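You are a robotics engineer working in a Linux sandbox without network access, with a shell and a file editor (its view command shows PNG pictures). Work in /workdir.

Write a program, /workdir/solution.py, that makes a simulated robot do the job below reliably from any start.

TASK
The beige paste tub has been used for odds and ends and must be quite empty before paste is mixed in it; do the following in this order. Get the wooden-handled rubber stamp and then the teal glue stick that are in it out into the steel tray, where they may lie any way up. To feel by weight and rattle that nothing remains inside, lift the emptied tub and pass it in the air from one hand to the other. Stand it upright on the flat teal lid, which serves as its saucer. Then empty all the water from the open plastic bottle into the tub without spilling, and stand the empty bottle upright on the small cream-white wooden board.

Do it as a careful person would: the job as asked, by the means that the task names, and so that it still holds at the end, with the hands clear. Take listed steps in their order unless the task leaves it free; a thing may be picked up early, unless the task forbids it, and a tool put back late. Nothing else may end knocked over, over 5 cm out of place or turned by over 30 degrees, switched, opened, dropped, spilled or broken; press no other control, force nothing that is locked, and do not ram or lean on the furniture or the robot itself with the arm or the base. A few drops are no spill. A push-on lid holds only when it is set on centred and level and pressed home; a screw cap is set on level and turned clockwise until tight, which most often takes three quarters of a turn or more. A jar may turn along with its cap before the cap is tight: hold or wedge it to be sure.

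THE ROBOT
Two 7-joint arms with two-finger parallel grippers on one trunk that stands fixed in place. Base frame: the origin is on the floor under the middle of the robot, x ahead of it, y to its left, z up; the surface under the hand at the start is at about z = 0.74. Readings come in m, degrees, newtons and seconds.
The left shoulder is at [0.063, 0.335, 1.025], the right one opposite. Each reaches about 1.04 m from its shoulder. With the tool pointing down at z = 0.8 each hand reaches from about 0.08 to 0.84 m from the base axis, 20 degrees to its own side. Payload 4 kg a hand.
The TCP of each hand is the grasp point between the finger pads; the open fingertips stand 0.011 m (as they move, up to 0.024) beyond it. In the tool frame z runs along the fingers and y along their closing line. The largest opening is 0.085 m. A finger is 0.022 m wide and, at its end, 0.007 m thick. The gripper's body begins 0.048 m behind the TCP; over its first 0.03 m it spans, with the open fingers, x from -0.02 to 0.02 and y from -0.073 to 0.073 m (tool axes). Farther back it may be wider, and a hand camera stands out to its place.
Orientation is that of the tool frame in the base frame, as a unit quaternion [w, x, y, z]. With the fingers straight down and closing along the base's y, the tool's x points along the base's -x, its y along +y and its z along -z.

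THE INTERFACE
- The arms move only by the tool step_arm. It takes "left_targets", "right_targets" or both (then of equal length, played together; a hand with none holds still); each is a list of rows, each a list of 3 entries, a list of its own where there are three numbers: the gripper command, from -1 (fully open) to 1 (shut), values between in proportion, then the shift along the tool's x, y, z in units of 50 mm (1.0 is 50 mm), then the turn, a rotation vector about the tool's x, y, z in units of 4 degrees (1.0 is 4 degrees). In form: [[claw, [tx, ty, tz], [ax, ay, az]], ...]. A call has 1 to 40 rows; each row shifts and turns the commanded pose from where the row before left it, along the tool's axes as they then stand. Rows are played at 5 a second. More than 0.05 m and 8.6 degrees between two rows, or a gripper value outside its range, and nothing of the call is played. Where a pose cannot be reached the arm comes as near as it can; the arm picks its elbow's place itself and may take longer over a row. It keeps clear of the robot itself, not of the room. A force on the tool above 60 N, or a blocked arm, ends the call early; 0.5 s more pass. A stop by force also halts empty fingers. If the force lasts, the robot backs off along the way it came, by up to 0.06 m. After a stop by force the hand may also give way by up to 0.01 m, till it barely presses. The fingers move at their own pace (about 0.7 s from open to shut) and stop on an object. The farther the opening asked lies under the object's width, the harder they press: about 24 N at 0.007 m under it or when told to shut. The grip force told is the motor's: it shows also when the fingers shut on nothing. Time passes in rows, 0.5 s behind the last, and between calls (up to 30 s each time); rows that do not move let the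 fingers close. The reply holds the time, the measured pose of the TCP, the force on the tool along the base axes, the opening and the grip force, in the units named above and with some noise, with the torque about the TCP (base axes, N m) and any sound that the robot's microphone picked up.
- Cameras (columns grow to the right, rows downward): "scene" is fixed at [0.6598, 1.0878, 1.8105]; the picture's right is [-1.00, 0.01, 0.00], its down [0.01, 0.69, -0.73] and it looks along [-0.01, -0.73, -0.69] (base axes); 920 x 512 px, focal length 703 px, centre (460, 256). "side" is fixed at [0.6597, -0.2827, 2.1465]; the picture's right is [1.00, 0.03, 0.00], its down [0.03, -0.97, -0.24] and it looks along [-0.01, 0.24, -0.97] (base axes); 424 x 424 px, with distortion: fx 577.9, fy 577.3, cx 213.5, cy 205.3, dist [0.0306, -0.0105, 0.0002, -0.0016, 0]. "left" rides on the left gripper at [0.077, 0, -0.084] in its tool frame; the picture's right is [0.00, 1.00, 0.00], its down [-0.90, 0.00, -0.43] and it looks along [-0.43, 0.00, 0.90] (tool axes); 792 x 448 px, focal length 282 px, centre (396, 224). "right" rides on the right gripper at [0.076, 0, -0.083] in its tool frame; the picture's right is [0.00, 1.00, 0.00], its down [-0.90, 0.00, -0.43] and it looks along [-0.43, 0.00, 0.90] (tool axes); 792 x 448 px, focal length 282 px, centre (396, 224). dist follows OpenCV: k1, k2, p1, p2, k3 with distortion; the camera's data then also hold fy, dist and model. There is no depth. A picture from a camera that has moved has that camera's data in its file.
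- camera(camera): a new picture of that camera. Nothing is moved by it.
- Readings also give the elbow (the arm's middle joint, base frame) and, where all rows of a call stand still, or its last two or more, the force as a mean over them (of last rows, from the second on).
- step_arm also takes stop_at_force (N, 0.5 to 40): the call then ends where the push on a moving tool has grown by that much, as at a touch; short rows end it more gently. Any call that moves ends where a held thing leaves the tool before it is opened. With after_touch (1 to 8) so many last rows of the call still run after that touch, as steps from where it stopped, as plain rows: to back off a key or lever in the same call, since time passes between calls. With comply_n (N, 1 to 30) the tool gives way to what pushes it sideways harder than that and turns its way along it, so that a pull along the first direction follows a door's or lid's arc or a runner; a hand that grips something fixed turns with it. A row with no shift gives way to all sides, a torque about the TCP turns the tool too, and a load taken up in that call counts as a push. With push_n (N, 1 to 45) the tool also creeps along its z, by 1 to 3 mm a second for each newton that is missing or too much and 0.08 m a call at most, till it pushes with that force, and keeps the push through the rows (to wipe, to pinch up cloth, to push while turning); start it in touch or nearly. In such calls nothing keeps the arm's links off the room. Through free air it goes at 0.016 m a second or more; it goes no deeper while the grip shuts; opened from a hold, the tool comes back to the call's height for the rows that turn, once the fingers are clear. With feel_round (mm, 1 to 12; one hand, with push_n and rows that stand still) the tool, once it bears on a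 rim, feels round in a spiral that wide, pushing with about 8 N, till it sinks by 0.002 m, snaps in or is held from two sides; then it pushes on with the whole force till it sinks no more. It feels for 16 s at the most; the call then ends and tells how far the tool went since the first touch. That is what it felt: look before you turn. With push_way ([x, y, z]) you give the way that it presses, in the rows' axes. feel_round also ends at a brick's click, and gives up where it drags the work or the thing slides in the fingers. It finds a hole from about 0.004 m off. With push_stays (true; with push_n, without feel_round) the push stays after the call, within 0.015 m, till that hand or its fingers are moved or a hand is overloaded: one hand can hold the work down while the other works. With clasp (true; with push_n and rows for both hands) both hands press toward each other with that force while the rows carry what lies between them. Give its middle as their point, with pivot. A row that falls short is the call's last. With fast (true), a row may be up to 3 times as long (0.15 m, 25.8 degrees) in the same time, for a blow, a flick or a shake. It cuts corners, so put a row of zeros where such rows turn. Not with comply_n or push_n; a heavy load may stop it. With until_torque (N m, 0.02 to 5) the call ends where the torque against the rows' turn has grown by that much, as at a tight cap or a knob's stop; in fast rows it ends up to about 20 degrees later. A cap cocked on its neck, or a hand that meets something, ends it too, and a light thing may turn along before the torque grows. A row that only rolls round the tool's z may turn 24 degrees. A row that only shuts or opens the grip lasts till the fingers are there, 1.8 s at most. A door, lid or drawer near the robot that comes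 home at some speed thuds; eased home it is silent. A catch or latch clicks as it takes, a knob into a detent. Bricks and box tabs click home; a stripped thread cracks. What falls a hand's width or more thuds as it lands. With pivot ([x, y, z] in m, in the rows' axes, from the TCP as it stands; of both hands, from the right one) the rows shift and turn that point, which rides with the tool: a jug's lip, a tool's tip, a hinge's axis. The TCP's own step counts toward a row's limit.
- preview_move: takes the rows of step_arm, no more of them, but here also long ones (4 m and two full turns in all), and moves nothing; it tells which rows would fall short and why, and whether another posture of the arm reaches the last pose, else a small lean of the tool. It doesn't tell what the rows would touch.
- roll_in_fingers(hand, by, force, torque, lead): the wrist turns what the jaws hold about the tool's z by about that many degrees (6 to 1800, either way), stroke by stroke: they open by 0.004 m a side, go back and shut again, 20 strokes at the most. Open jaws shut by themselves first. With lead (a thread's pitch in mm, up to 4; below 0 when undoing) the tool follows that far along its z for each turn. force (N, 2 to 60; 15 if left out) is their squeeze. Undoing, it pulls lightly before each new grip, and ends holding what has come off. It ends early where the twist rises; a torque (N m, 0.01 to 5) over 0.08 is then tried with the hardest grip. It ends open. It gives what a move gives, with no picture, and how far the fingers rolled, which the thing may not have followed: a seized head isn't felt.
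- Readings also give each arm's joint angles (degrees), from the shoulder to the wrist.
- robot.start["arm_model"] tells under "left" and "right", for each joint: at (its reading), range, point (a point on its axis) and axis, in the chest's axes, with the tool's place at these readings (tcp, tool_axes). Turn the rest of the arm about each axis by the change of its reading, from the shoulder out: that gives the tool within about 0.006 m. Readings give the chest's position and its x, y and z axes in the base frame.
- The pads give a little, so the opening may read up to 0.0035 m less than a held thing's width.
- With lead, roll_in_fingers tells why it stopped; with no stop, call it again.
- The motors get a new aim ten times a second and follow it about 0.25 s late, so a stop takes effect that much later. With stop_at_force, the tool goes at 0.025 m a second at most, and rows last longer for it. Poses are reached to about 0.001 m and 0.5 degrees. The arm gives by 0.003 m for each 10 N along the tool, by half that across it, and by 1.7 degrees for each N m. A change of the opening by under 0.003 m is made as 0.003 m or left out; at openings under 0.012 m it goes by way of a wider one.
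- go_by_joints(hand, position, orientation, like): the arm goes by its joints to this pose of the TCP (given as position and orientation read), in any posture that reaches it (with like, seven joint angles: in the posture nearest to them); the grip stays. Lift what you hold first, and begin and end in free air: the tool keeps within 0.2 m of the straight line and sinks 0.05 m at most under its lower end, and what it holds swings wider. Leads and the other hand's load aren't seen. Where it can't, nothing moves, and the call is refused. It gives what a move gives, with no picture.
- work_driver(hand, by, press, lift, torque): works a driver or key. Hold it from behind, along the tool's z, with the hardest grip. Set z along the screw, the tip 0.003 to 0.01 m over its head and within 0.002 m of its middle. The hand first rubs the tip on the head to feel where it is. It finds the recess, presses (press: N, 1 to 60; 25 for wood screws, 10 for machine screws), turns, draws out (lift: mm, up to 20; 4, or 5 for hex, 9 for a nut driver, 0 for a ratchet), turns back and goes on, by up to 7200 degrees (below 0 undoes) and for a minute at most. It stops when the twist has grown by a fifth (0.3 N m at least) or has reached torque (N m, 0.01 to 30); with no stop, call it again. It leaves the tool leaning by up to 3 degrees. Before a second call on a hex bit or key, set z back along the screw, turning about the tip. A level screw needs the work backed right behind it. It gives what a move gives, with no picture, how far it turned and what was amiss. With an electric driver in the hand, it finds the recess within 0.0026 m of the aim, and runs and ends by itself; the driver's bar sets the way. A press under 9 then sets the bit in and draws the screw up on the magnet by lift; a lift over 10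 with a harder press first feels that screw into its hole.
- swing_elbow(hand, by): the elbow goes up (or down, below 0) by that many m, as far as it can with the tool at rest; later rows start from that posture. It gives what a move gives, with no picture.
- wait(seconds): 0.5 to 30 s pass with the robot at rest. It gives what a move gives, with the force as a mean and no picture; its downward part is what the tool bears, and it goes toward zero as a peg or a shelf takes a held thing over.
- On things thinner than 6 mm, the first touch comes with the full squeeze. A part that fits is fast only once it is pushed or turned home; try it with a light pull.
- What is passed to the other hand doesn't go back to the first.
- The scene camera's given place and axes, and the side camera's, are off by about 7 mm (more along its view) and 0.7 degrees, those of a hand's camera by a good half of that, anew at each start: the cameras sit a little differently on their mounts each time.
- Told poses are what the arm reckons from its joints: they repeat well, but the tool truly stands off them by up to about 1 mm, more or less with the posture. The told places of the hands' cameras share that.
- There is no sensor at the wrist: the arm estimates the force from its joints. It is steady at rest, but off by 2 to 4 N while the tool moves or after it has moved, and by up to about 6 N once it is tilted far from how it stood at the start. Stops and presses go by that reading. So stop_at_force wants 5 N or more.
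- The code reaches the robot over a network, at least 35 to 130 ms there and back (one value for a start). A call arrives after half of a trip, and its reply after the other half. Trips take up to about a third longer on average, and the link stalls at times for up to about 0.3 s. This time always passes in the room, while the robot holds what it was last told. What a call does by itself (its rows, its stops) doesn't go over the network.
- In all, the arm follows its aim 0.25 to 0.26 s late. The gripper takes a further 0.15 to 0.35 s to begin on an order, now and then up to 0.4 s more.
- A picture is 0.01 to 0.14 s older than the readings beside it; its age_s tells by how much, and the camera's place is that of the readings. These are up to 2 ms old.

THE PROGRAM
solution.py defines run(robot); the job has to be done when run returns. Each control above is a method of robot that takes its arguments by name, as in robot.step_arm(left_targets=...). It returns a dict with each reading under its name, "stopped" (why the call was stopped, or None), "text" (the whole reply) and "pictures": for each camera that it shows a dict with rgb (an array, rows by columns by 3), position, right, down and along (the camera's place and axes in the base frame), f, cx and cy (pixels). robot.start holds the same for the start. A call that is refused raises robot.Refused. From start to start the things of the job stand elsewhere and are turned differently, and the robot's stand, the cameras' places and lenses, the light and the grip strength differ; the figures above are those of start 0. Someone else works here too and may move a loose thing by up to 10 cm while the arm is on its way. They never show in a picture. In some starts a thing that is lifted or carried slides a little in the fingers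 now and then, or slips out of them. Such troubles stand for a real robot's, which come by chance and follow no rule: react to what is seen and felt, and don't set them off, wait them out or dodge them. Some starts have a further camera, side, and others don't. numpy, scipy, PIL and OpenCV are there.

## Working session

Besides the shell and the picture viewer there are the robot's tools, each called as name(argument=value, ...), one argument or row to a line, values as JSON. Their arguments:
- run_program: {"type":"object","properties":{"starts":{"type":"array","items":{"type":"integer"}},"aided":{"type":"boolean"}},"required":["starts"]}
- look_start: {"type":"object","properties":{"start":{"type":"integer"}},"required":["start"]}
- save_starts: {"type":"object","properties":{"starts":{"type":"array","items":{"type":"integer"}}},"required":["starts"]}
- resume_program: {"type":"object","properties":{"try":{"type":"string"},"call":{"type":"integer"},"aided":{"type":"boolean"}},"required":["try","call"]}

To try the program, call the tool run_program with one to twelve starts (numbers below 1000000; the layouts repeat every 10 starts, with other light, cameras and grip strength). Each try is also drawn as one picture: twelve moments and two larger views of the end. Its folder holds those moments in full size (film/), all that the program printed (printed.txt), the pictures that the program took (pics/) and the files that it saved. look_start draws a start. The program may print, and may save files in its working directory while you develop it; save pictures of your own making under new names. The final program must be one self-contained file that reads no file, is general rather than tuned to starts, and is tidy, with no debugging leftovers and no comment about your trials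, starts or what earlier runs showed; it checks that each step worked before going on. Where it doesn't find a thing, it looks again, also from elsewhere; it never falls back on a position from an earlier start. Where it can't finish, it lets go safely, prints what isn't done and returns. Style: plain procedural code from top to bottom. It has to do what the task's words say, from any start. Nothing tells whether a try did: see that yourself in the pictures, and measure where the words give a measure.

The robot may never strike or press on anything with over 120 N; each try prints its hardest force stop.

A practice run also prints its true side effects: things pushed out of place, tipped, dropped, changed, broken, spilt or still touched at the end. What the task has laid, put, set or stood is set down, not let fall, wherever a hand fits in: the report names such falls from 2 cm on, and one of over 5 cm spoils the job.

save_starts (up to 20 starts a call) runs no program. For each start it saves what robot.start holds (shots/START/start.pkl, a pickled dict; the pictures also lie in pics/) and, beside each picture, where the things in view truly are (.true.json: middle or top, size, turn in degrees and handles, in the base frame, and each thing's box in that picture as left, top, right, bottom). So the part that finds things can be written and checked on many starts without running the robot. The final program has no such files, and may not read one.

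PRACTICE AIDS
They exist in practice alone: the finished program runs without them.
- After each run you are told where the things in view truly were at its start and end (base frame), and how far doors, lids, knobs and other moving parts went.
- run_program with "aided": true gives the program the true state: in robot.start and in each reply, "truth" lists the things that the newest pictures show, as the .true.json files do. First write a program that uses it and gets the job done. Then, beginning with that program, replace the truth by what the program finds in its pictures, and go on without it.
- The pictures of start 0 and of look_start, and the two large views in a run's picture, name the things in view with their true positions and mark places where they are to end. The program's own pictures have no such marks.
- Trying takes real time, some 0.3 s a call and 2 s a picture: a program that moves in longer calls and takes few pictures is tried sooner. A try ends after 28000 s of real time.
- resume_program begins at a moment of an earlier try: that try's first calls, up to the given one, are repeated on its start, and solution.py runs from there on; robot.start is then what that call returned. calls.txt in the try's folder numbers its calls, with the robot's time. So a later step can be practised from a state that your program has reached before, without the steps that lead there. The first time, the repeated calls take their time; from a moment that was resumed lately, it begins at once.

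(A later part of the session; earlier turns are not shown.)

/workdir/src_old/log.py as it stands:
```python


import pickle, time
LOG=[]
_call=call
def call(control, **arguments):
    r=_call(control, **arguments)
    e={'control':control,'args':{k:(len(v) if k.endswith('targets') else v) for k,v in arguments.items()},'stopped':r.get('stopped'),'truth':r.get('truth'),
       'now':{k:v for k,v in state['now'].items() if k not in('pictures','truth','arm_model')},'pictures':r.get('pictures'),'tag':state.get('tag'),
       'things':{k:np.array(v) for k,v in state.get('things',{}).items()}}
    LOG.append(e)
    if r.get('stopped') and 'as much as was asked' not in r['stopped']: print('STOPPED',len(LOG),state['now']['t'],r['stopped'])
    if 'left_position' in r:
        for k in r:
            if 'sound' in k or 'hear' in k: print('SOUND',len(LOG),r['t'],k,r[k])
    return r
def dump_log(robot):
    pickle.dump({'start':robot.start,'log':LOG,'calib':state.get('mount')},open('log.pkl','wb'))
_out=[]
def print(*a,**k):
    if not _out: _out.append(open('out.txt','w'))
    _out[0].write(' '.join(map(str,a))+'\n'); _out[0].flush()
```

```bash
cd /workdir && cat src/e_fit.py src/f_find.py
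```

```text
# ---------------------------------------------------------------- fitting outlines to pictures

# Each colour as ranges of log(red / green), log(blue / green) and log(green), less the table's.
COLOURS = {"teal": ((-2.0, -0.62), (0.2, 0.72), (-1.5, 3)),
           "beige": ((-0.47, -0.17), (0.1, 0.41), (-1.5, 0.9)),
           "steel": ((-0.42, -0.14), (0.13, 0.45), (-1.2, 0.45)),
           "cream": ((-0.48, -0.24), (0.22, 0.43), (0.3, 3)),
           "wood": ((-0.19, 0.14), (-0.25, 0.17), (-1.3, 3)),
           "lit wood": ((-0.2, -0.04), (-0.1, 0.17), (-0.1, 3)),
           "table": ((-0.1, 0.15), (-0.2, 0.12), (-0.7, 0.5)),
           "yellow": ((-0.4, -0.05), (-3.0, -0.06), (-0.3, 3)),
           "label": ((-1.0, -0.22), (0.22, 2.0), (-1.0, 3))}


def solid(colour, rings, closed=True):
    """A convex body, or just its wall, given by rings of points from the foot up: its colour and its edges.

    Each edge is its middle, its direction, the normals of the faces on its two sides and the way out."""
    ahead = np.roll(rings, -1, 1)
    middles, sides = (rings + ahead) / 2, ahead - rings
    walls = unit(np.cross(sides[:-1] + sides[1:], np.diff(middles, axis=0)))
    top = np.broadcast_to(UP, walls[:1].shape)
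    faces = np.concatenate([-top * closed, walls, top * closed])
    out = faces[:-1] + faces[1:]
    if not closed:
        out[0], out[-1] = -UP, UP
    before = np.roll(walls, 1, 1)
    level = np.stack([middles, sides, faces[:-1], faces[1:], out], -2)
    upright = np.stack([(rings[1:] + rings[:-1]) / 2, np.diff(rings, axis=0), before, walls, before + walls], -2)
    edges = np.concatenate([level.reshape(-1, 5, 3), upright.reshape(-1, 5, 3)])
    return colour, edges[angle_between(edges[:, 2], edges[:, 3]) > 0.5]


def lathed(colour, radii, heights, facets, closed=True):
    radii, heights = np.broadcast_arrays(radii, heights)
    circle = heading(np.arange(facets) * 360 / facets)
    return solid(colour, radii[:, None, None] * circle + heights[:, None, None] * UP, closed)


def slab(colour, size, heights):
    corners = np.array([[1, 1, 0], [-1, 1, 0], [-1, -1, 0], [1, -1, 0]]) * [size[0] / 2, size[1] / 2, 0]
    ring = np.vstack([np.linspace(corners[k - 1], corners[k], 14 if k % 2 else 8, endpoint=False) for k in range(4)])
    return solid(colour, ring + np.array(heights)[:, None, None] * UP)


def ball(colour, radius, height):
    arc = np.radians(np.linspace(-80, 80, 9))
    return lathed(colour, radius * np.cos(arc), height + radius * np.sin(arc), 16)


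OUTLINES = {
    "tub": [lathed("beige", np.linspace(TUB_FOOT, TUB_RIM, 5), np.linspace(0, TUB_HEIGHT, 5), 48)],
    "lid": [lathed("teal", LID_RADIUS, [0, 0.01], 40)],
    "board": [slab("cream", BOARD_SIZE, [0.8 * BOARD_HEIGHT, BOARD_HEIGHT])],
    "tray": [slab("steel", TRAY_SIZE, [0, TRAY_HEIGHT])],
    "bottle": [lathed("label", BOTTLE_RADIUS, np.linspace(0.062, 0.1105, 4), 24, False),
               lathed("yellow", 0.0157, [0.197, 0.2017], 24, False)],
    "stamp": [ball("wood", KNOB_RADIUS, KNOB_HEIGHT), slab("wood", STAMP_SIZE, [0.004, 0.018])],
    "glue": [lathed("teal", [GLUE_RADIUS] * 5 + [0.009], [*np.linspace(0.0595, 0.094, 5), GLUE_LENGTH], 18),
             lathed("label", GLUE_RADIUS, np.linspace(0.002, 0.0595, 6), 18, False)],
    "stamp head": [ball("wood", KNOB_RADIUS, 0)],
    "glue head": [ball("teal", 0.015, 0)]}

# For the small things: how high on its axis the head is, and the colour that gives it away.
HEADS = {"stamp": (KNOB_HEIGHT, "lit wood"), "glue": (0.079, "teal")}


def note_table_colour(view):
    spots = pixels(view, grid((0.65, 0), (0.25, 0.35), 0.01, TABLE))
    colours = sample(view["rgb"], spots)[sample(view["free"], spots) > 0.99].astype(float)
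    brown = (colours[:, 0] > 1.2 * colours[:, 1]) & (colours[:, 1] > 1.15 * colours[:, 2])
    state["table colour"][view["camera"]] = np.log(np.median(colours[brown], 0) + 3).astype(np.float32)


def tones(view):
    """The picture in logarithms, less the table's colour."""
    if "tones" not in view:
        smooth = cv2.GaussianBlur(view["rgb"].astype(np.float32), (0, 0), 0.6)
        view["tones"] = np.log(smooth + 3) - state["table colour"][view["camera"]]
    return view["tones"]


def coloured(view, colour):
    """How well each pixel fits a colour, from 0 to 1."""
    if colour not in view:
        red, green, blue = np.moveaxis(tones(view), -1, 0)
        ranges = zip((red - green, blue - green, green), COLOURS[colour], (0.08, 0.08, 0.2))
        view[colour] = np.prod([np.clip(0.5 + np.minimum(value - low, high - value) / soft, 0, 1)
                                for value, (low, high), soft in ranges], 0)
    return view[colour]


def layers(view, name):
    """The tones, and as a fourth layer how far each pixel sees before something other than this thing."""
    if ("layers", name) not in view:
        clear = np.minimum(view["robot"], depth_of(view, thing_balls([name.split()[0]]) * [1, 1, 1, 0.85]) + 0.01)
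        clear[[0, -1]] = clear[:, [0, -1]] = 0
        view["layers", name] = np.dstack([tones(view), cv2.erode(clear, np.ones((3, 3)))])
    return view["layers", name]


def share_of(views, colour, points):
    """How much of this colour the views show at these points; the last but one index is pooled."""
    shown, seen = 0, 0.5
    for view in views:
        both = sample(np.dstack([coloured(view, colour) * view["free"], view["free"]]), pixels(view, points))
        shown, seen = shown + both[..., 0].sum(-1), seen + both[..., 1].sum(-1)
    return shown / seen


def agreement(view, name, poses, reach):
    """For each pose: the shares of a thing's outline that a view bears out, and that it shows at all."""
    to_camera = np.linalg.inv(view["pose"]) @ poses
    eyes = -np.einsum("bji,bj->bi", to_camera[:, :3, :3], to_camera[:, :3, 3])
    projection = (view["lens"] @ to_camera[:, :3]).astype(np.float32)
    shares = np.zeros((2, len(poses)))
    for colour, edges in OUTLINES[name]:
        middle, along, one, two, outward = np.moveaxis(edges, 1, 0)
        front, back = (eyes @ normal.T > (middle * normal).sum(1) for normal in (one, two))
        pose, edge = np.nonzero((front != back) | (front & ((one * two).sum(1) < 0.6)))
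        ray = middle[edge] - eyes[pose]
        distance = np.linalg.norm(ray, axis=1)
        across = np.cross(along[edge], ray)
        length = np.linalg.norm(across, axis=1) + 1e-12
        out = np.maximum(reach, 1.3 * distance / view["lens"][0, 0])[:, None]
        across *= (np.sign((across * outward[edge]).sum(1)) / length)[:, None]
        centre = np.einsum("nij,nj->ni", projection[pose, :, :3], middle[edge]) + projection[pose, :, 3]
        aside = np.einsum("nij,nj->ni", projection[pose, :, :3], across)
        probes = np.stack([centre - aside * np.minimum(out, 0.002 if colour == "yellow" else 1), centre + aside * out])
        spots = np.where(probes[..., 2:] > 0.01, probes[..., :2] / np.maximum(probes[..., 2:], 0.01), -9)
        (inner, outer), values = sample(coloured(view, colour), spots), sample(layers(view, name), spots)
        contrast = np.tanh(np.linalg.norm(values[0, :, :3] - values[1, :, :3], axis=1) / 0.5)
        crease = front[pose, edge] & back[pose, edge]
        fit = np.where(crease, np.maximum(inner, outer) * contrast, inner * (1 - outer + contrast) / 2)
        weight = np.where(crease, 0.5, 1) * length / distance
        seen = weight * (values[:, :, 3].min(0) > distance)
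        whole = np.bincount(pose, weight, len(poses)) + 1e-9
        shares += [np.bincount(pose, value, len(poses)) / whole for value in (seen * fit, seen)]
    return shares / len(OUTLINES[name])


def weighed(views, name, poses, reach):
    """The agreement of several views, each counting by how finely it shows the thing."""
    grains = [np.linalg.norm(poses[0, :3, 3] + 0.05 * UP - view["pose"][:3, 3]) / view["lens"][0, 0] for view in views]
    return np.array([agreement(view, name, poses, reach) * min(1, max(reach, 0.001) / grain) ** 2
                     for view, grain in zip(views, grains)])


def support(views, name, poses, reach=0.0015):
    """How strongly the views speak for each pose; what is hidden speaks neither for nor against."""
    parts = np.array_split(np.asarray(poses), len(poses) // 1000 + 1)
    return np.concatenate([[1, -0.3] @ weighed(views, name, part, reach).sum(0) for part in parts])


def match(views, name, pose):
    """How well the views bear out a pose, from 0 to 1."""
    fit, seen = weighed(views, name, pose[None], 0.0015).sum(0)[:, 0]
    return fit / (seen + 0.06)


def fit_pose(views, name, pose, spread, pivot=None, tries=2):
    """The pose near this one that the views bear out best.

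    The spread is how far to search, in m and degrees along and about the pivot's axes."""
    pivot = frame(np.eye(3), middle_of(name, pose)) if pivot is None else pivot
    spread = np.array(spread, float)
    random = np.random.default_rng(0)
    results = []
    for wide in np.linspace(1, 0.5, tries):
        mean, cover = np.zeros(6), wide ** 2 * np.eye(6)
        for reach in np.geomspace(np.clip(wide * spread[:3].max() / 2, 0.002, 0.008), 0.0006, 9):
            values = random.multivariate_normal(mean, cover, 35 * np.count_nonzero(spread) + 30) * (spread > 0)
            changes = np.tile(np.eye(4), (len(values), 1, 1))
            changes[:, :3, 3] = values[:, :3] * spread[:3]
            changes[:, :3, :3] = Rotation.from_rotvec(values[:, 3:] * spread[3:], degrees=True).as_matrix()
            poses = pivot @ changes @ np.linalg.inv(pivot) @ pose
            scores = support(views, name, poses, reach) - 0.003 * (values ** 2).sum(1)
            best = np.argsort(-scores)[:len(values) // 8]
            mean, cover = values[best].mean(0), 0.2 * cover + 0.8 * np.cov(values[best].T)
        results.append((scores[best[0]], poses[best[0]]))
    return max(results, key=lambda result: result[0])[1]


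def middle_of(name, pose):
    """The head of a small thing, the middle of the foot of any other."""
    return place(pose, UP * HEADS.get(name, [0])[0])


def peaks(poses, scores, distance):
    """The three best poses that lie some way apart."""
    for _ in range(3):
        best = poses[np.argmax(scores)]
        scores = np.where(apart(poses, best) < distance, -9, scores)
        yield best


def level_at(points):
    """The height of what a thing would stand on at these places."""
    level = np.full(np.shape(points)[:-1], TABLE)
    for name, size, height in (("lid", (0.09, 0.09), LID_HEIGHT), ("board", BOARD_SIZE, BOARD_HEIGHT),
                               ("tray", TRAY_SIZE, TRAY_FLOOR)):
        if name in state["things"]:
            on = (2 * np.abs(local(state["things"][name], points)[..., :2]) < size).all(-1)
            level = np.where(on, TABLE + height, level)
    return level


def search_standing(views, name, middle, half):
    """Likely poses of a thing that stands upright somewhere in a patch."""
    oblong = name in ("board", "tray")
    step = 0.014 if oblong else 0.006 if name == "bottle" else 0.008
    feet = grid(middle, half, step, TABLE).reshape(-1, 3)
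    if name in SHAPES:
        feet[:, 2] = level_at(feet)
    colour, edges = OUTLINES[name][0]
    share = share_of(views, colour, feet[:, None] + edges[::len(edges) // 12, 0] * [0.6, 0.6, 1])
    feet = feet[share >= min(0.35, 0.6 * share.max())]
    poses = np.concatenate([shifted(np.tile(frame(turn(UP, yaw), 0), (len(feet), 1, 1)), feet)
                            for yaw in range(0, 180, 6 if oblong else 180)])
    return [fit_pose(views, name, pose, [step, step, 0, 0, 0, 4 * oblong], tries=1)
            for pose in peaks(poses, support(views, name, poses, 0.6 * step), 3 * step)]


def search_loose(views, name, middle, half):
    """Likely poses of a small thing that may lie any way up: first its head is sought, then its turn."""
    height, colour = HEADS[name]
    heads = np.stack([grid(middle, half, 0.004, z) for z in TABLE + np.arange(0.012, 0.115, 0.005)]).reshape(-1, 1, 3)
    heads = heads[np.argsort(-share_of(views, colour, heads))[:6000], 0]
    heads = shifted(np.tile(np.eye(4), (len(heads), 1, 1)), heads)
    turns = np.tile(np.eye(4), (4000, 1, 1))
    turns[:, :3, :3] = Rotation.random(len(turns), 0).as_matrix()
    found = []
    for head in peaks(heads, support(views, name + " head", heads, 0.004), 0.02):
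        poses = backed(head @ turns, height)
        balls = placed_balls(poses, SHAPES[name])
        lowest = (balls[..., 2] - 0.7 * balls[..., 3]).min(1)
        poses = poses[np.argsort(np.abs(lowest - TABLE - 0.012))[:1200]]
        pose = poses[np.argmax(support(views, name, poses, 0.004) + 0.05 * poses[:, 2, 2])]
        found.append(fit_pose(views, name, pose, [0.003, 0.003, 0.004, 8, 8, 8]))
    return found


def stood_up(views, name, pose, wedged):
    """The best upright pose of a small thing near this one, on the floor under it unless it may be wedged."""
    height, head = HEADS[name][0], middle_of(name, pose)
    if not wedged:
        eye = min((view["pose"][:3, 3] for view in views), key=lambda eye: np.linalg.norm(eye - head))
        head = eye + (head - eye) * (max(level_at(head), TABLE + 0.003) + height - eye[2]) / (head[2] - eye[2])
    poses = np.array([backed(frame(turn(UP, yaw), head), height) for yaw in range(0, 180, 10)])
    pose = poses[np.argmax(support(views, name, poses, 0.003))]
    return fit_pose(views, name, pose, [0.003, 0.003, 0.004 * wedged, 0, 0, 6])


# ---------------------------------------------------------------- keeping track of the things

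THINGS = ("lid", "tray", "board", "tub", "bottle", "glue", "stamp")
EYE = np.array([0.077, 0, -0.084])
GAZE = unit([-0.225, 0, 0.974])

# For the tub and the bottle: the play in the fingers, in m and degrees along and about the tool's axes.
SLIDES = {"tub": np.array([0.0025, 0.001, 0.0025, 2, 4, 2]), "bottle": np.array([0.002, 0.0015, 0.002, 1, 2, 1])}

# The bottle's poses in the tool frame, were it to slide or to swing far between the pads.
BOTTLE_GRIPS = np.linalg.inv([tool(height * UP, 0, pitch) for height in np.arange(0.08, 0.165, 0.0015)
                              for pitch in np.arange(-25, 60, 1.5)])


def where(name):
    if name in state["lost"]:
        raise Trouble(f"the {name} is not to be seen")
    return state["things"][name]


def lies_in(name, vessel):
    """Whether a small thing is in the tub or in the tray."""
    if holder_of(name) or name not in state["things"]:
        return False
    x, y, z = local(state["things"][vessel], place(state["things"][name], 0.04 * UP))
    if vessel == "tub":
        return np.hypot(x, y) < TUB_RIM and 0 < z < TUB_HEIGHT + 0.02
    return abs(x) < TRAY_SIZE[0] / 2 and abs(y) < TRAY_SIZE[1] / 2 and z < 0.06


def find(name, views, anywhere=False):
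    """Update a thing's pose from these views. Says whether they show it."""
    things, oblong = state["things"], name in ("board", "tray")
    known = things.get(name, things.get("tub") if name in HEADS else None)
    wedged = not any(lies_in(small, "tray") for small in HEADS)

    def best(poses):
        if name not in HEADS:
            return poses[np.argmax(support(views, name, poses) + 0.02 * (np.arange(len(poses)) == 0))]
        upright = [stood_up(views, name, pose, wedged) for pose in poses if tilt_of(pose) < 45]
        return (poses + upright)[np.argmax(support(views, name, poses + upright) * ([0.6] * len(poses) + [1] * len(upright)))]

    poses = []
    if known is not None:
        if name in SLIDES:
            known = frame(np.eye(3), [*known[:2, 3], level_at(known[:3, 3])])
        spread = [0.003, 0.003, 0.003, 5, 5, 5] if name in HEADS else [0.004, 0.004, 0, 0, 0, 2 * oblong]
        poses.append(fit_pose(views, name, known, spread))
        pose = best(poses)
    if not poses or match(views, name, pose) < 0.6:
        patch = ((0.65, 0), (0.45, 0.6)) if anywhere or known is None else (known[:2, 3], (0.14, 0.14))
        pose = best(poses + (search_loose if name in HEADS else search_standing)(views, name, *patch))
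    if match(views, name, pose) < (0.3 if known is not None and apart(pose, known) < 0.015 else 0.38):
        return False
    if oblong and known is not None and pose[:3, 0] @ known[:3, 0] < 0:
        pose = pose @ frame(turn(UP, 180), 0)
    if name in ("tub", "tray") and known is not None:
        for inside in [small for small in HEADS if lies_in(small, name)]:
            things[inside] = pose @ np.linalg.inv(known) @ things[inside] if oblong else (
                shifted(things[inside], pose[:3, 3] - known[:3, 3]))
    things[name] = pose
    state["lost"].discard(name)
    return True


def spot(*names):
    """Find things afresh from where the hands are."""
    views = look_all()
    for name in names:
        if not find(name, views):
            raise Trouble(f"the {name} is not to be seen where it was")
    return views


def check_hold(hand, views):
    """See how the tub or the bottle truly sits in the fingers. Only a clearly better fit is believed."""
    name, pivot = load_of(hand), pose_of(hand)
    pose, spread = state["things"][name], SLIDES[name]
    if name == "bottle":
        poses = pivot @ BOTTLE_GRIPS
        far = fit_pose(views, name, poses[np.argmax(support(views, name, poses, 0.002))], spread, pivot)
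    else:
        far = fit_pose(views, name, pose, 3.5 * spread, pivot)
    poses = [pose, fit_pose(views, name, pose, spread, pivot), far]
    scores = support(views, name, poses)
    pose = poses[np.argmax(scores + np.abs(scores) * [0.25, 0.15, 0])]
    if match(views, name, pose) < 0.25:
        raise Trouble(f"the {name} is not to be seen in the {hand} hand")
    state["held"][hand] = name, np.linalg.inv(pose_of(hand)) @ pose
    state["things"][name] = pose


def in_sight(eyes, points, balls):
    """For each eye, the share of the points that none of the balls hides."""
    ray, to = points - eyes[:, None], balls[:, :3] - eyes[:, None]
    along = np.clip(ray @ np.swapaxes(to, 1, 2) / (ray ** 2).sum(-1, keepdims=True), 0, 1)
    off = np.linalg.norm(to[:, None] - along[..., None] * ray[:, :, None], axis=-1)
    return (off > balls[:, 3]).all(-1).mean(-1)


def swept(hand, route):
    """An arm and its load, as balls, all along a route."""
    around, joints, balls = surroundings(hand), joints_of(hand)[None], [arm_balls(hand)]
    for pose in through(pose_of(hand), route, 0.04, 20):
        joints = inverse(hand, pose[None], joints, 10)[0]
        balls += [placed_balls(pose, np.vstack([around["hand"][FINGER_BALLS:], around["load"]])),
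                  link_balls(forward(hand, joints)[1])[0]]
    return np.vstack(balls)


def watch(hand, points, side, skip, route=None):
    """Give an empty hand's camera a clear view of these points, best along the line given as side.

    It keeps off the route that the other hand is going to take. Says whether it found such a place."""
    poses = np.array([tool(0, yaw, pitch) for yaw in range(-180, 180, 15) for pitch in (10, 25, 45, 65)])
    poses = np.concatenate([shifted(poses, points.mean(0) - place(poses, EYE + GAZE * far)) for far in (0.32, 0.4)])
    eyes = place(poses, EYE)
    liking = 1.5 * in_sight(eyes, points, np.vstack([arm_balls(OTHER[hand]), thing_balls(skip)]))
    liking += 0.6 * np.abs(unit(eyes - points.mean(0)) @ side) - 2 * np.linalg.norm(eyes - points.mean(0), axis=1)
    around = surroundings(hand, other=None if route is None else swept(OTHER[hand], route))
    try:
        approach(hand, poses[:, None], liking, around, "a view")
    except NoWay:
        return False
    return True


def look_for(names, views):
    """Find these things, and look from other places for those that do not show."""
    missing = [name for name in names if not find(name, views)]
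    free = [hand for hand in HANDS if not load_of(hand)]
    places = [state["things"][name][:3, 3] for name in missing if name in state["things"]]
    for k, middle in enumerate(places + [[x, y, TABLE] for x in (0.75, 0.45) for y in (-0.25, 0.2)]):
        if not missing:
            break
        hand = free[0 if middle[1] > 0 else -1]
        if watch(hand, middle + 0.03 * UP + 0.03 * SPHERE, UP, missing):
            views = views + [look(hand)]
            park(hand)
            missing = [name for name in missing if not find(name, views, anywhere=k >= len(places) - 1)]
    state["lost"].update(missing)


def bareness(views, points):
    """How little there is to see on a level surface at these points, as minus the contrast."""
    cross = np.array([[1, 0, 0], [-1, 0, 0], [0, 1, 0], [0, -1, 0]]) * 0.002
    contrast, seen = 0, 0.01
    for view in views:
        spots = pixels(view, points[..., None, :] + cross)
        free = sample(view["free"], spots).min(-1)
        contrast, seen = contrast + free * np.ptp(sample(tones(view), spots)[..., 1], axis=-1), seen + free
    return -contrast / seen


def survey():
    """Look the table over, true up the cameras, find the things and note the tray's bare spots."""
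    views = [view_of(camera, state["now"]["pictures"][camera]) for camera in CAMERAS]
    for view in views:
        note_table_colour(view)
    state["asked"] = {hand: 0.0 for hand in HANDS}
    for x, z, yaw, pitch in ((0.42, 1.1, 90, 90), (0.51, 1.09, 10, 50)):
        for hand, side in zip(HANDS, (1, -1)):
            go(hand, tool([x, 0.21 * side, z], -yaw * side, pitch), 0.04, 8)
        views += [look(hand) for hand in HANDS]
    calibrate(views)
    look_for(THINGS, views)
    spots = grid((0, 0), (0.09, 0.02), 0.01, TRAY_FLOOR).reshape(-1, 3)
    patch = np.concatenate([radius * heading(np.arange(0, 360, 10)) for radius in np.arange(0, 0.037, 0.004)])
    bare = bareness(views, place(where("tray"), spots)[:, None] + patch)
    state["tray spots"] = spots, 6 * bare.mean(1) + np.percentile(bare, 3, axis=1) - 3 * np.abs(spots[:, 1])
```

```bash
cd /workdir && cat src/g_job.py src/log.py
```

```text
# ---------------------------------------------------------------- taking and setting down

def close_in(names, routes_to, arrive):
    """Arrive near the last of these things and look again, anew if it has been moved. Returns the route's index."""
    for _ in range(4):
        before = middle_of(names[-1], where(names[-1]))
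        index = arrive(routes_to())
        spot(*names)
        if np.linalg.norm(middle_of(names[-1], where(names[-1])) - before) < 0.015:
            return index
    raise Trouble(f"the {names[-1]} does not stay where it is seen")


def take(hand, name, route):
    """Follow a route to a thing, shut the fingers on it and check what they feel."""
    opening = state["asked"][hand]
    go(hand, route, 0.012)
    set_opening(hand, 0)
    if not WIDTHS[name][0] < opening_of(hand) < WIDTHS[name][1]:
        set_opening(hand, opening)
        raise Trouble(f"the {hand} hand has missed the {name}")
    if not holder_of(name):
        state["came from"][name] = where(name)[:3, 3]
    state["held"][hand] = name, np.linalg.inv(route[-1]) @ where(name)


def lift(hand, height):
    start = pose_of(hand)
    go(hand, shifted(start, 0.01 * UP), 0.003)
    go(hand, shifted(start, height * UP), 0.012)


def release(hand):
    del state["held"][hand]
    set_opening(hand, min(FULL_OPENING, opening_of(hand) + 0.025))
    withdraw(hand)


def resting(hand, foot, spin=0):
    """The tool pose at which a hand's load rests on this spot: upright, unless it is small and lies."""
    name, grip = state["held"][hand]
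    thing = state["things"][name]
    lying = name in HEADS and tilt_of(thing) > 45
    rotation = turn(UP, spin) @ swing(thing[:3, 2], thing[:3, 2] * [1, 1, 0] if lying else UP) @ thing[:3, :3]
    return frame(rotation, foot + lying * (0.015 * UP - 0.04 * rotation[:, 2])) @ np.linalg.inv(grip)


def routes_down(hand, feet):
    """Routes that end with the load just over one of these spots, turned this way and that."""
    goals = np.array([resting(hand, foot, spin) for foot in feet for spin in SPINS])
    return np.stack([shifted(goals, 0.08 * UP), shifted(goals, 0.015 * UP)], 1)


def set_down(hand, base, spots, liking):
    """Set a hand's load on the best of some spots, given in the frame of the thing that is to bear it."""
    name, other = load_of(hand), OTHER[hand]
    for _ in range(4):
        park(other)
        feet = place(where(base), spots)
        best = approach(hand, routes_down(hand, feet), np.repeat(liking, len(SPINS)),
                        surroundings(hand), f"the {base}") // len(SPINS)
        if name in SLIDES:
            watch(other, feet[best] + SHAPES[name][:, :3] + 0.015 * UP, pose_of(hand)[:3, 1], [name], resting(hand, feet[best]))
        views = spot(base)
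        foot = place(where(base), spots[best])
        if np.linalg.norm(foot - feet[best]) < 0.02:
            break
    else:
        raise Trouble(f"the {base} does not stay where it is seen")
    if name in SLIDES:
        check_hold(hand, views)
        go(hand, shifted(resting(hand, foot), 0.02 * UP), 0.012, 3)
        check_hold(hand, spot(base))
        foot = place(where(base), spots[best])
    go(hand, shifted(resting(hand, foot), (0.014 if name in SLIDES else 0.025) * UP), 0.012, 3)
    touch_down(hand, resting(hand, foot))
    if name in SLIDES:
        check_hold(hand, look_all())
        if tilt_of(where(name)) > 7 or np.linalg.norm(where(name)[:3, 3] - foot) > 0.012:
            lift(hand, 0.03)
            raise Trouble(f"the {name} does not stand true on the {base}")
    release(hand)


# ---------------------------------------------------------------- emptying the tub

SPINS = range(-180, 180, 15)

# For the small things: how far behind the head the TCP stays, and the opening to come with.
GRIPS = {"stamp": (0.006, 0.046), "glue": (0.016, 0.04)}


def steady_tub(hand):
    """Rest a hand's open fingers on the rim, at both sides, so that the tub stays down."""
    def routes_to():
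        rim = place(where("tub"), TUB_HEIGHT * UP)
        forks = [shifted(backed(tool(rim, yaw, 20), 0.011), 0.0105 * UP - 0.018 * heading(yaw)) for yaw in yaws]
        return [[shifted(fork, 0.07 * UP), shifted(fork, 0.012 * UP)] for fork in forks]

    turns = np.array([0, -10, 10, -20, 20] * 2)
    yaws = bearing(middle_of("stamp", where("stamp")) - middle_of("glue", where("glue"))) + turns + np.repeat([90, -90], 5)
    set_opening(hand, FULL_OPENING)
    best = close_in(["tub"], routes_to, lambda routes: approach(
        hand, routes, -0.02 * np.abs(turns), surroundings(hand), "the tub's rim"))
    route = routes_to()[best]
    go(hand, route, 0.015)
    expected = shifted(route[-1], -0.012 * UP)
    touch_down(hand, expected)
    if apart(pose_of(hand), expected) > 0.008:
        raise Trouble(f"the {hand} hand has missed the tub's rim")


def pick_small(hand, name):
    """Take the stamp or the glue stick by its head, however it lies, and lift it."""
    back, opening = GRIPS[name]
    turns = np.array([tool(0, yaw, pitch, roll) for yaw in range(-180, 180, 10)
                      for pitch in (90, 80, 70, 60) for roll in (0, 180)])

    def routes_to():
        head = middle_of(name, where(name))
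        grips = raised(backed(shifted(turns, head), back if tilt_of(where(name)) < 40 else 0), level_at(head) + 0.028)
        return np.stack([shifted(grips, 0.12 * UP), grips], 1)

    def arrive(routes):
        askew = np.abs(turns[:, :3, 1] @ where(name)[:3, 2])
        liking = -0.3 * turns[:, 2, 2] - 3 * askew - 10 * strain(hand, turns, place(where("tray"), 0.18 * UP))
        return approach(hand, routes, liking, surroundings(hand, skip=[name]), f"the {name}")

    set_opening(hand, opening)
    best = close_in(["tub", name] if lies_in(name, "tub") else [name], routes_to, arrive)
    take(hand, name, routes_to()[best])
    lift(hand, 0.12)


def put_in_tray(name, hands):
    hand = holder_of(name) or hands[0]
    if not load_of(hand):
        where(name)
        if lies_in(name, "tray"):
            return
        if all(lies_in(small, "tub") for small in HEADS):
            park(hand)
            steady_tub(OTHER[hand])
            pick_small(hand, name)
            withdraw(OTHER[hand])
        else:
            park(OTHER[hand])
            pick_small(hand, name)
    spots, liking = state["tray spots"]
    for small in HEADS:
        if lies_in(small, "tray"):
            gap = np.linalg.norm((place(where("tray"), spots) - middle_of(small, where(small)))[:, :2], axis=1)
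            liking = liking - 40 * np.maximum(0.065 - gap, 0)
    best = np.argsort(-liking)[:8]
    set_down(hand, "tray", spots[best], liking[best])
    spot(name)
    if not lies_in(name, "tray"):
        raise Trouble(f"the {name} has not stayed in the tray")


# ---------------------------------------------------------------- passing the tub

# Places midway between the shoulders, as x and z, at which the tub may be offered.
PASSING = ((0.55, 0.87), (0.45, 0.87), (0.52, 0.98))


def pinches(leans):
    """Tool poses, in the tub's frame, that pinch its wall from above, leaning along the rim."""
    poses = []
    for angle, lean, side in itertools.product(SPINS, np.radians(leans), (1, -1)):
        out = heading(angle)
        wall, along = unit(out * (TUB_RIM - TUB_FOOT) + UP * TUB_HEIGHT), np.cross(UP, out)
        y, z = side * np.cross(along, wall), -wall * np.cos(lean) - along * np.sin(lean)
        poses.append(frame(np.column_stack([np.cross(y, z), y, z]), out * TUB_RIM + UP * TUB_HEIGHT))
    return backed(np.array(poses), fingertip(0) - 0.022)


def pick_tub(hand):
    def routes_to():
        grips = where("tub") @ pinches([-30, 30])
        return np.stack([shifted(grips, 0.1 * UP), backed(grips, 0.04), grips], 1)

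    park(OTHER[hand])
    set_opening(hand, 0.03)
    best = close_in(["tub"], routes_to, lambda routes: approach(
        hand, routes, np.zeros(len(routes)), surroundings(hand, pinch=True), "the tub"))
    take(hand, "tub", routes_to()[best])
    lift(hand, 0.06)


def pass_tub(hands):
    giver = holder_of("tub") or hands[0]
    taker = OTHER[giver]
    if not load_of(giver):
        pick_tub(giver)
    park(taker)
    offers = np.array([resting(giver, np.array([x, 0, z]), spin) for x, z in PASSING for spin in SPINS])
    liking = offers[:, 1, 2] * (1 if giver == "right" else -1) - 0.2 * np.repeat(range(len(PASSING)), len(SPINS))
    approach(giver, offers[:, None], liking, surroundings(giver), "the other hand")
    check_hold(giver, look_all())
    set_opening(taker, 0.03)
    grips = pinches([-40, -30, -20, 20, 30, 40])
    routes = np.stack([backed(where("tub") @ grips, 0.08), where("tub") @ grips], 1)
    best = approach(taker, routes, np.zeros(len(routes)), surroundings(taker, pinch=True), "the tub")
    check_hold(giver, look_all())
    grip = where("tub") @ grips[best]
    take(taker, "tub", [backed(grip, 0.05), grip])
    release(giver)
    state["taker"] = taker


def stand_tub(hands):
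    hand = holder_of("tub") or state["taker"]
    if not load_of(hand):
        pick_tub(hand)
    set_down(hand, "lid", np.array([[0, 0, LID_HEIGHT]]), [0])
    spot("tub")
    if not tub_on_lid():
        raise Trouble("the tub does not stand in the middle of the lid")


def tub_on_lid():
    return not holder_of("tub") and apart(where("tub"), shifted(where("lid"), LID_HEIGHT * UP)) < 0.011


# ---------------------------------------------------------------- pouring

BOTTLE_GRIP = 0.115
POURS = list(itertools.product(range(-180, 180, 15), (10, 20), (1, -1)))
BOARD_SPOTS = np.array([[x, 0, BOARD_HEIGHT] for x in (0, -0.03, 0.03, -0.055, 0.055, -0.08, 0.08)])
BOARD_LIKING = -150 * BOARD_SPOTS[:, 0] ** 2


def lip_height(tilt, lead):
    """How high over the rim the bottle's lip must be for its body to clear the tub and the table."""
    sin, cos = np.sin(np.radians(tilt)), np.cos(np.radians(tilt))
    down = np.linspace(0, BOTTLE_HEIGHT, 72)
    out = np.interp(down, [0, 0.023, 0.073], [MOUTH_RADIUS, 0.017, BOTTLE_RADIUS]) - MOUTH_RADIUS
    back, drop = down * sin - out * cos + lead, down * cos + out * sin
    return max(0.016, drop[back < TUB_RIM + 0.012].max() + 0.012, drop.max() - 0.05)


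def pour_route(grip, pour, tilts):
    """Tool poses that hold the bottle at these tilts, its lip low over the middle of the tub.

    A pour is the heading and the slope of the axis that the bottle rolls about, and the sense of the roll."""
    yaw, slope, sense = pour
    upright = swing(grip[:3, 2], UP)
    upright = turn(UP, yaw - bearing(upright[:, 2])) @ upright
    axis, steep = tool(0, yaw, slope)[:3, 2], np.sin(np.radians(slope)) ** 2
    poses = []
    for tilt in tilts:
        roll = np.degrees(np.arccos((np.cos(np.radians(tilt)) - steep) / (1 - steep)))
        rotation = turn(axis, sense * roll) @ upright
        along, lead = rotation @ grip[:3, 2], np.interp(tilt, [95, 125], [0.014, 0.004])
        lip = place(where("tub"), TUB_HEIGHT * UP) - lead * unit(along * [1, 1, 0]) + lip_height(tilt, lead) * UP
        mouth = lip - MOUTH_RADIUS * unit(along * along[2] - UP)
        poses.append(frame(rotation, mouth - rotation @ place(grip, BOTTLE_HEIGHT * UP)))
    return np.array(poses)


def pour_routes(grip):
    return np.array([pour_route(grip, pour, [15, 35, 55, 70, 85, 100, 115, 135]) for pour in POURS])


def bottle_routes():
    routes = []
    for yaw in SPINS:
        grip = tool(place(where("bottle"), BOTTLE_GRIP * UP), yaw, 20)
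        routes.append([shifted(grip, 0.03 * UP - 0.1 * heading(yaw)), shifted(grip, -0.05 * heading(yaw)), grip])
    return np.array(routes)


def bottle_ways(hand, routes):
    """Ways to the bottle, scored also by how well the hand can go on to pour and to the board."""
    grip = np.linalg.inv(tool(BOTTLE_GRIP * UP, 0, 20))
    around = surroundings(hand, 2 * BOTTLE_RADIUS, load=("bottle", grip))
    over_board = np.array([[tool(foot + (BOTTLE_GRIP + height) * UP, yaw, 20) for height in (0.08, 0.015)]
                           for foot in place(where("board"), BOARD_SPOTS) for yaw in SPINS])
    onward = [(over_board, np.repeat(BOARD_LIKING, len(SPINS)))]
    if not state["poured"]:
        onward.append((pour_routes(grip), np.zeros(len(POURS))))
    ways = []
    for score, index, lead, end in ways_to(hand, routes, surroundings(hand, FULL_OPENING, ["bottle"]))[:12]:
        lifted = shifted(routes[index, -1], 0.1 * UP)
        for later, liking in onward:
            whole = np.concatenate([np.tile(lifted, (len(later), 1, 1, 1)), later], 1)
            margin = follow(hand, np.tile(end, (len(whole), 1)), whole, around)[0]
            score += np.where(margin > 0, margin + liking, -3).max()
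        ways.append((score, index, lead, end))
    return sorted(ways, key=lambda way: -way[0])


def pick_bottle():
    """Take the bottle with the hand that can best do the rest, and lift it. Returns that hand."""
    for hand in HANDS:
        park(hand)
    hand = max(HANDS, key=lambda hand: max([-9] + [way[0] for way in bottle_ways(hand, bottle_routes())]))
    set_opening(hand, FULL_OPENING)
    best = close_in(["bottle"], bottle_routes, lambda routes: enter(hand, bottle_ways(hand, routes), "the bottle"))
    take(hand, "bottle", bottle_routes()[best])
    lift(hand, 0.08)
    return hand


def pour_out(hands):
    def arrive(routes):
        return approach(hand, routes, np.zeros(len(routes)), surroundings(hand), "the tub")

    hand = holder_of("bottle") or pick_bottle()
    park(OTHER[hand])
    pour = POURS[close_in(["lid", "tub"], lambda: pour_routes(state["held"][hand][1]), arrive)]
    if not tub_on_lid():
        raise Trouble("the tub does not stand on the lid")
    for tilts in (range(15, 51, 5), range(50, 76), range(75, 101), range(100, 136, 2), [135]):
        check_hold(hand, look_all())
        go(hand, pour_route(state["held"][hand][1], pour, tilts), 0.012, 5.5)
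    call("wait", seconds=5)
    if tilt_of(where("bottle")) < 125:
        raise Trouble("the bottle has not been tipped far enough")
    state["poured"] = True
    go(hand, pour_route(state["held"][hand][1], pour, range(130, 10, -5)), 0.03, 6)


def stand_bottle(hands):
    hand = holder_of("bottle")
    if hand or not bottle_on_board():
        set_down(hand or pick_bottle(), "board", BOARD_SPOTS, BOARD_LIKING)
        spot("bottle")
    if not bottle_on_board():
        raise Trouble("the bottle does not stand on the board")


def bottle_on_board():
    offset = np.abs(local(where("board"), where("bottle")[:3, 3]))
    return not holder_of("bottle") and (offset[:2] < np.array(BOARD_SIZE) / 2 - BOTTLE_RADIUS).all()


# ---------------------------------------------------------------- the job

def let_go(hand):
    """Set a load back where it was taken from, or else straight down."""
    foot = state["came from"][load_of(hand)]
    try:
        approach(hand, routes_down(hand, [foot]), np.zeros(len(SPINS)), surroundings(hand), "put its load back")
    except NoWay:
        foot = state["things"][load_of(hand)][:3, 3]
        foot = np.array([*foot[:2], level_at(foot)])
    go(hand, shifted(resting(hand, foot), 0.025 * UP), 0.012, 3)
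    touch_down(hand, resting(hand, foot))
    release(hand)


def regroup(afresh):
    """After a mishap: take the empty hands out of the way, put down a load if asked, and find the things again."""
    for hand in HANDS:
        if not load_of(hand) and pose_of(hand)[2, 3] < SAFE_HEIGHT:
            set_opening(hand, max(state["asked"][hand], 0.025))
            withdraw(hand)
    for hand in sorted(HANDS, key=lambda hand: hand in state["held"]):
        if afresh and load_of(hand):
            let_go(hand)
        if not load_of(hand):
            park(hand)
    look_for([name for name in THINGS if not holder_of(name)], look_all())


def insist(step):
    """Try a step till it works, with the hands' parts swapped where one finds no way. Says whether it did."""
    hands, stuck = HANDS[::-1], False
    for attempt in range(6):
        try:
            if attempt:
                regroup(stuck)
            step(hands)
            return True
        except Trouble as trouble:
            print(f"Trying again, as {trouble}.")
            stuck = isinstance(trouble, NoWay)
            hands = hands[::-1] if stuck else hands
    return False


def run(robot):
    state.clear()
    state.update({"robot": robot, "now": robot.start, "things": {}, "held": {}, "lost": set(), "came from": {},
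                  "poured": False, "table colour": {}, "mount": {camera: np.eye(4) for camera in CAMERAS}})
    load_arm_models(robot.start)
    steps = [("find the things", lambda hands: survey()),
             ("get the stamp into the tray", lambda hands: put_in_tray("stamp", hands)),
             ("get the glue stick into the tray", lambda hands: put_in_tray("glue", hands)),
             ("pass the tub from hand to hand", pass_tub),
             ("stand the tub on its lid", stand_tub),
             ("pour the water into the tub", pour_out),
             ("stand the bottle on the board", stand_bottle)]
    while steps and insist(steps[0][1]):
        print("Done:", steps.pop(0)[0])
    for hand in HANDS:
        try:
            if load_of(hand):
                let_go(hand)
            park(hand)
        except Trouble as trouble:
            print(f"In clearing the {hand} hand, {trouble}.")
    if steps:
        print("Not done:", "; ".join(what for what, _ in steps))


import pickle, time, sys, traceback
np.set_printoptions(precision=4, suppress=True, linewidth=200)
LOG=[]; _out=[]; _print=print
def note(*a):
    if not _out: _out.append(open('out.txt','w'))
    _out[0].write(f"[{len(LOG)} t{state['now']['t']:.0f} c{time.process_time():.0f}] "+' '.join(map(str,a))+'\n'); _out[0].flush()
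def print(*a,**k):
    note(*a)
    if not str(a[0]).startswith('Done'): _print(len(LOG),*[str(x)[:150] for x in a])
class Rec:
    def __init__(s,r): s.r=r; s.start=r.start; s.Refused=r.Refused
    def __getattr__(s,control):
        def f(**arguments):
            if 'HOOK' in globals(): HOOK(s.r,control,arguments)
            try: r=getattr(s.r,control)(**arguments)
            except s.r.Refused as e: print('REFUSED',control,e); raise
            now=r if 'left_position' in r else state['now']
            LOG.append({'control':control,'args':{k:(len(v) if k.endswith('targets') else v) for k,v in arguments.items()},'stopped':r.get('stopped'),'truth':r.get('truth'),
               'now':{k:v for k,v in now.items() if k not in('pictures','truth','arm_model')},'pictures':r.get('pictures') if control=='camera' else None,
               'things':{k:np.array(v) for k,v in state['things'].items()},'held':dict(state['held']),'stack':[x.name for x in traceback.extract_stack()][-9:-2]})
            if r.get('stopped') and 'as much as was asked' not in r['stopped']: print('STOPPED',r['stopped'])
            for l in r.get('text','').split('\n'):
                if 'sound' in l.lower() or 'heard' in l.lower(): note('SOUND',l[:150])
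            return r
        return f
NAMES={'tub':'paste tub','lid':'tub lid','bottle':'water bottle','board':'primed board','tray':'steel tray','glue':'glue stick','stamp':'rubber stamp'}
def _err(name):
    p=state['things'].get(name)
    if p is None: return ''
    s=f"{middle_of(name,p).round(3).tolist()} {tilt_of(p):.0f}d"
    for e in LOG[:-4:-1]:
        for t in e['truth'] or []:
            if t['name']==NAMES[name] and 'centre' in t and name!='tray':
                d=middle_of(name,p)-t['handles'][0] if name=='stamp' else place(p,UP*t['size'][2]/2)-t['centre']
                return s+f" ERR {(d*1000).round().astype(int).tolist()} true tilt {t.get('tilt')}"
    return s
_find=find
def find(name,views,anywhere=False):
    ok=_find(name,views,anywhere); note('  find',name,ok,_err(name),f"q{match(views,name,state['things'][name]):.2f}" if name in state['things'] else ''); return ok
_hold=check_hold
def check_hold(hand,views):
    name=load_of(hand); a=state['things'][name]; qa=match(views,name,a)
    try: _hold(hand,views)
    finally:
        b=state['things'][name]; c=UP*(0.1 if name=='bottle' else 0.04)
        note('  hold',name,_err(name),f"q{qa:.2f}->{match(views,name,b):.2f} by {np.linalg.norm(place(a,c)-place(b,c))*1000:.0f}mm {angle_between(a[:3,2],b[:3,2]):.0f}d")
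_enter=enter
def enter(hand,ways,what):
    try: k=_enter(hand,ways,what)
    except Trouble: note('  enter FAILED',hand,what,len(ways)); raise
    w=[w for w in ways if w[1]==k][0]; p=pose_of(hand)
    note('  enter',hand,what,f"n{len(ways)} k{k} s{w[0]:.2f}",'J' if 'joints' in w[2] else len(w[2]['glide']),p[:3,3].round(2).tolist(),f"y{bearing(p[:3,2]):.0f} p{90-angle_between(p[:3,2],-UP):.0f} dq{np.abs(joints_of(hand)-w[3]).max():.0f}"); return k
_touch=touch_down
def touch_down(hand,expected):
    n=len(LOG)
    try: _touch(hand,expected)
    finally: note('  touch',hand,f"{(pose_of(hand)[2,3]-expected[2,3])*1000:.1f}mm calls {len(LOG)-n}")
_take=take
def take(hand,name,route):
    try: _take(hand,name,route)
    finally: note('  take',hand,name,opening_of(hand),state['now'][hand+'_wrist_force'])
_run=run
def run(robot):
    try: _run(Rec(robot))
    except Exception: _print(traceback.format_exc()[-900:])
    finally: pickle.dump({'start':robot.start,'log':LOG,'calib':state.get('mount'),'colour':state.get('table colour')},open('log.pkl','wb'))
```

```bash
cd /workdir && for s in 100 101 102 103 104 105 106 107 108 109; do echo "$s: $(grep -m1 'find stamp' runs/014_start$s/out.txt | cut -c1-100) | $(tail -1 runs/014_start$s/out.txt | cut -c1-60)"; done; cat runs/014_start100/printed.txt; ls -la runs/014_start100 runs/014_start100/pics; free -m; cat /sys/fs/cgroup/memory.max /sys/fs/cgroup/memory.events 2>/dev/null; dmesg 2>/dev/null | tail -5; cat dev.py; cat mk.sh; df -h /workdir | tail -1
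```

```text
100:  | [8 t12 c24]   find glue True [0.581, -0.097, 0.839] 0d q0.65
101: [8 t12 c34]   find stamp True [0.626, -0.061, 0.813] 0d q0.59 | [171 t437 c141]   enter right its place of rest n44 k2 s0.98
102: [8 t13 c72]   find stamp True [0.696, -0.062, 0.813] 0d q0.64 | [223 t636 c268] Not done: stand the bottle on the board
103: [8 t12 c76]   find stamp True [0.626, -0.062, 0.814] 0d q0.56 | [165 t401 c163]   enter right its place of rest n45 k0 s0.98
104: [8 t12 c36]   find stamp True [0.661, -0.097, 0.813] 0d q0.60 | [168 t438 c143]   enter right its place of rest n40 k2 s0.97
105: [8 t12 c73]   find stamp True [0.625, -0.063, 0.813] 0d q0.57 | [162 t401 c156]   enter right its place of rest n45 k3 s0.98
106: [8 t12 c38]   find stamp True [0.625, -0.132, 0.814] 0d q0.64 | [165 t434 c153]   enter right its place of rest n45 k5 s0.98
107: [8 t12 c81]   find stamp True [0.695, -0.062, 0.813] 0d q0.59 | [162 t406 c164]   enter right its place of rest n43 k5 s0.98
108: [8 t12 c39]   find stamp True [0.661, -0.097, 0.813] 0d q0.64 | [164 t439 c157]   enter right its place of rest n45 k2 s0.98
109: [8 t12 c86]   find stamp True [0.696, -0.061, 0.812] 0d q0.61 | [164 t399 c169]   enter right its place of rest n43 k5 s0.98
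runs/014_start100:
total 1292
drwxr-xr-x  4 agent agent    4096 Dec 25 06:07 .
drwxr-xr-x 50 agent agent    4096 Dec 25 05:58 ..
-rw-r--r--  1 agent agent     131 Jan  1  1970 calls.txt
drwxr-xr-x  2 agent agent    4096 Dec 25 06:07 film
-rw-r--r--  1 agent agent 1224639 Jan  1  1970 film.png
-rw-r--r--  1 agent agent     357 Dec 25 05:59 out.txt
drwxr-xr-x  2 agent agent    4096 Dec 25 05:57 pics
-rw-r--r--  1 agent agent       0 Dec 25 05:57 printed.txt
-rw-r--r--  1 agent agent   72736 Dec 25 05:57 solution.py

runs/014_start100/pics:
total 3864
drwxr-xr-x 2 agent agent   4096 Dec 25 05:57 .
drwxr-xr-x 4 agent agent   4096 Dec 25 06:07 ..
-rw-r--r-- 1 agent agent    197 Jan  1  1970 000_left.json
-rw-r--r-- 1 agent agent 500472 Jan  1  1970 000_left.png
-rw-r--r-- 1 agent agent    196 Jan  1  1970 000_right.json
-rw-r--r-- 1 agent agent 494393 Jan  1  1970 000_right.png
-rw-r--r-- 1 agent agent    196 Jan  1  1970 000_scene.json
-rw-r--r-- 1 agent agent 730635 Jan  1  1970 000_scene.png
-rw-r--r-- 1 agent agent    276 Jan  1  1970 000_side.json
-rw-r--r-- 1 agent agent 252982 Jan  1  1970 000_side.png
-rw-r--r-- 1 agent agent    196 Jan  1  1970 004_left.json
-rw-r--r-- 1 agent agent 474164 Jan  1  1970 004_left.png
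-rw-r--r-- 1 agent agent    199 Jan  1  1970 005_right.json
-rw-r--r-- 1 agent agent 480692 Jan  1  1970 005_right.png
-rw-r--r-- 1 agent agent    198 Jan  1  1970 009_left.json
-rw-r--r-- 1 agent agent 493420 Jan  1  1970 009_left.png
-rw-r--r-- 1 agent agent    202 Jan  1  1970 010_right.json
-rw-r--r-- 1 agent agent 471185 Jan  1  1970 010_right.png
               total        used        free      shared  buff/cache   available
Mem:            3984         341        3514          13         356        3643
Swap:              0           0           0
import pickle,sys,os,glob
src=''.join(open(f).read() for f in sorted(glob.glob('/workdir/src/[a-g]_*.py')))
exec(compile(src,'all','exec'))
np.set_printoptions(precision=4,suppress=True,linewidth=200)
NAMES={'tub':'paste tub','lid':'tub lid','bottle':'water bottle','board':'primed board','tray':'steel tray','glue':'glue stick','stamp':'rubber stamp'}
def load(run):
    L=pickle.load(open(f'/workdir/runs/{run}/log.pkl','rb'))
    state.clear(); load_arm_models(L['start']); state['mount']={k:np.eye(4) for k in('left','right','scene')}; state['things']={}; state['table colour']={}; state['held']={}
    return L
def view(L,i,cam=None):
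    if i<0: state['now']=L['start']; return view_of(cam,L['start']['pictures'][cam])
    e=L['log'][i]; state['now']=e['now']; cam=e['args']['camera']
    return view_of(cam,e['pictures'][cam])
def shots(L): return [(i,e['args']['camera']) for i,e in enumerate(L['log']) if e['control']=='camera']
def tru(L,i,key,field='centre'):
    for j in list(range(i,-2,-1))+list(range(i,len(L['log']))):
        T=L['start']['truth'] if j<0 else L['log'][j]['truth']
        for t in T or []:
            if t['name']==NAMES[key] and field in t: return t
def montage(ims,cols,out='/workdir/v/a.png',scale=1):
    ims=[np.ascontiguousarray(i if i.ndim==3 else np.dstack([i]*3)) for i in ims]
    ims=[i if i.dtype==np.uint8 else np.clip(i*255,0,255).astype(np.uint8) for i in ims]
    if scale!=1: ims=[cv2.resize(i,None,fx=scale,fy=scale,interpolation=cv2.INTER_AREA if scale<1 else cv2.INTER_CUBIC) for i in ims]
    H=max(i.shape[0] for i in ims);W=max(i.shape[1] for i in ims)
    ims=[cv2.copyMakeBorder(i,0,H-i.shape[0]+2,0,W-i.shape[1]+2,0) for i in ims]
    while len(ims)%cols: ims.append(np.zeros_like(ims[0]))
    cv2.imwrite(out,np.vstack([np.hstack(ims[i:i+cols]) for i in range(0,len(ims),cols)])[...,::-1])
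def survey_views(L):
    return [view(L,-1,'left'),view(L,-1,'right')]+[view(L,i) for i,c in shots(L)[:4]]+[view(L,-1,'scene')]
def ready(run,cal=True):
    L=load(run); V=survey_views(L)
    for v in (V[0],V[1],V[-1]): note_table_colour(v)
    if cal: calibrate(V)
    return L,V
def draw(v,name,pose,im=None,col=(255,0,255)):
    im=v['rgb'].copy() if im is None else im
    eye=local(pose,v['pose'][:3,3])
    for c,e in OUTLINES[name]:
        f,b=[((eye-e[:,0])*e[:,k]).sum(1)>0 for k in (2,3)]
        for p in pixels(v,place(pose,e[(f!=b)|(f&((e[:,2]*e[:,3]).sum(1)<0.6)),0])):
            if abs(p).max()<3000: cv2.circle(im,tuple(np.round(p*16).astype(int)),12,col,-1,cv2.LINE_AA,4)
    return im
def true_foot(L,i,key):
    t=tru(L,i,key,'top' if key=='tray' else 'centre')
    if key=='tray': return np.array([*t['top'][:2],TABLE]),t['yaw']
    return np.array(t['centre'])-UP*t['size'][2]/2,t['yaw']
def crop(v,im,c,r=0.075,n=200,m=None):
    p=pixels(v,c); d=np.linalg.norm(c-v['pose'][:3,3]); h=r/d*v['lens'][0,0]*1.15; m=m or n
    g=np.stack(np.meshgrid(np.linspace(-h,h,n),np.linspace(-h,h,m)*m/n),-1)+p
    return sample(im,g)
def restore(run,i):
    """state as when call number i (1-based count) returned"""
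    L=load(run); e=L['log'][i-1]; state['mount']=L['calib']; state['table colour']=L['colour']; state['now']=e['now']
    state.update(things=dict(e['things']),held=dict(e['held']),lost=set(),poured=False,asked={h:opening_of(h) for h in HANDS})
    for h,(n,g) in state['held'].items(): state['things'][n]=pose_of(h)@g
    return L
def views_at(L,i):
    now=state['now']; V=[view(L,j) for j in (i-3,i-2,i-1)]; state['now']=now; return V
#!/bin/bash
# mk.sh [dev [hook.py]]
cd /workdir; cat src/[a-g]_*.py > solution.py
if [ "$1" = dev ]; then cat src/log.py $2 >> solution.py; fi
python3 -c "import ast;ast.parse(open('/workdir/solution.py').read())" && wc -l solution.py
/dev/vda        252G  6.0G   76G   8% /
```

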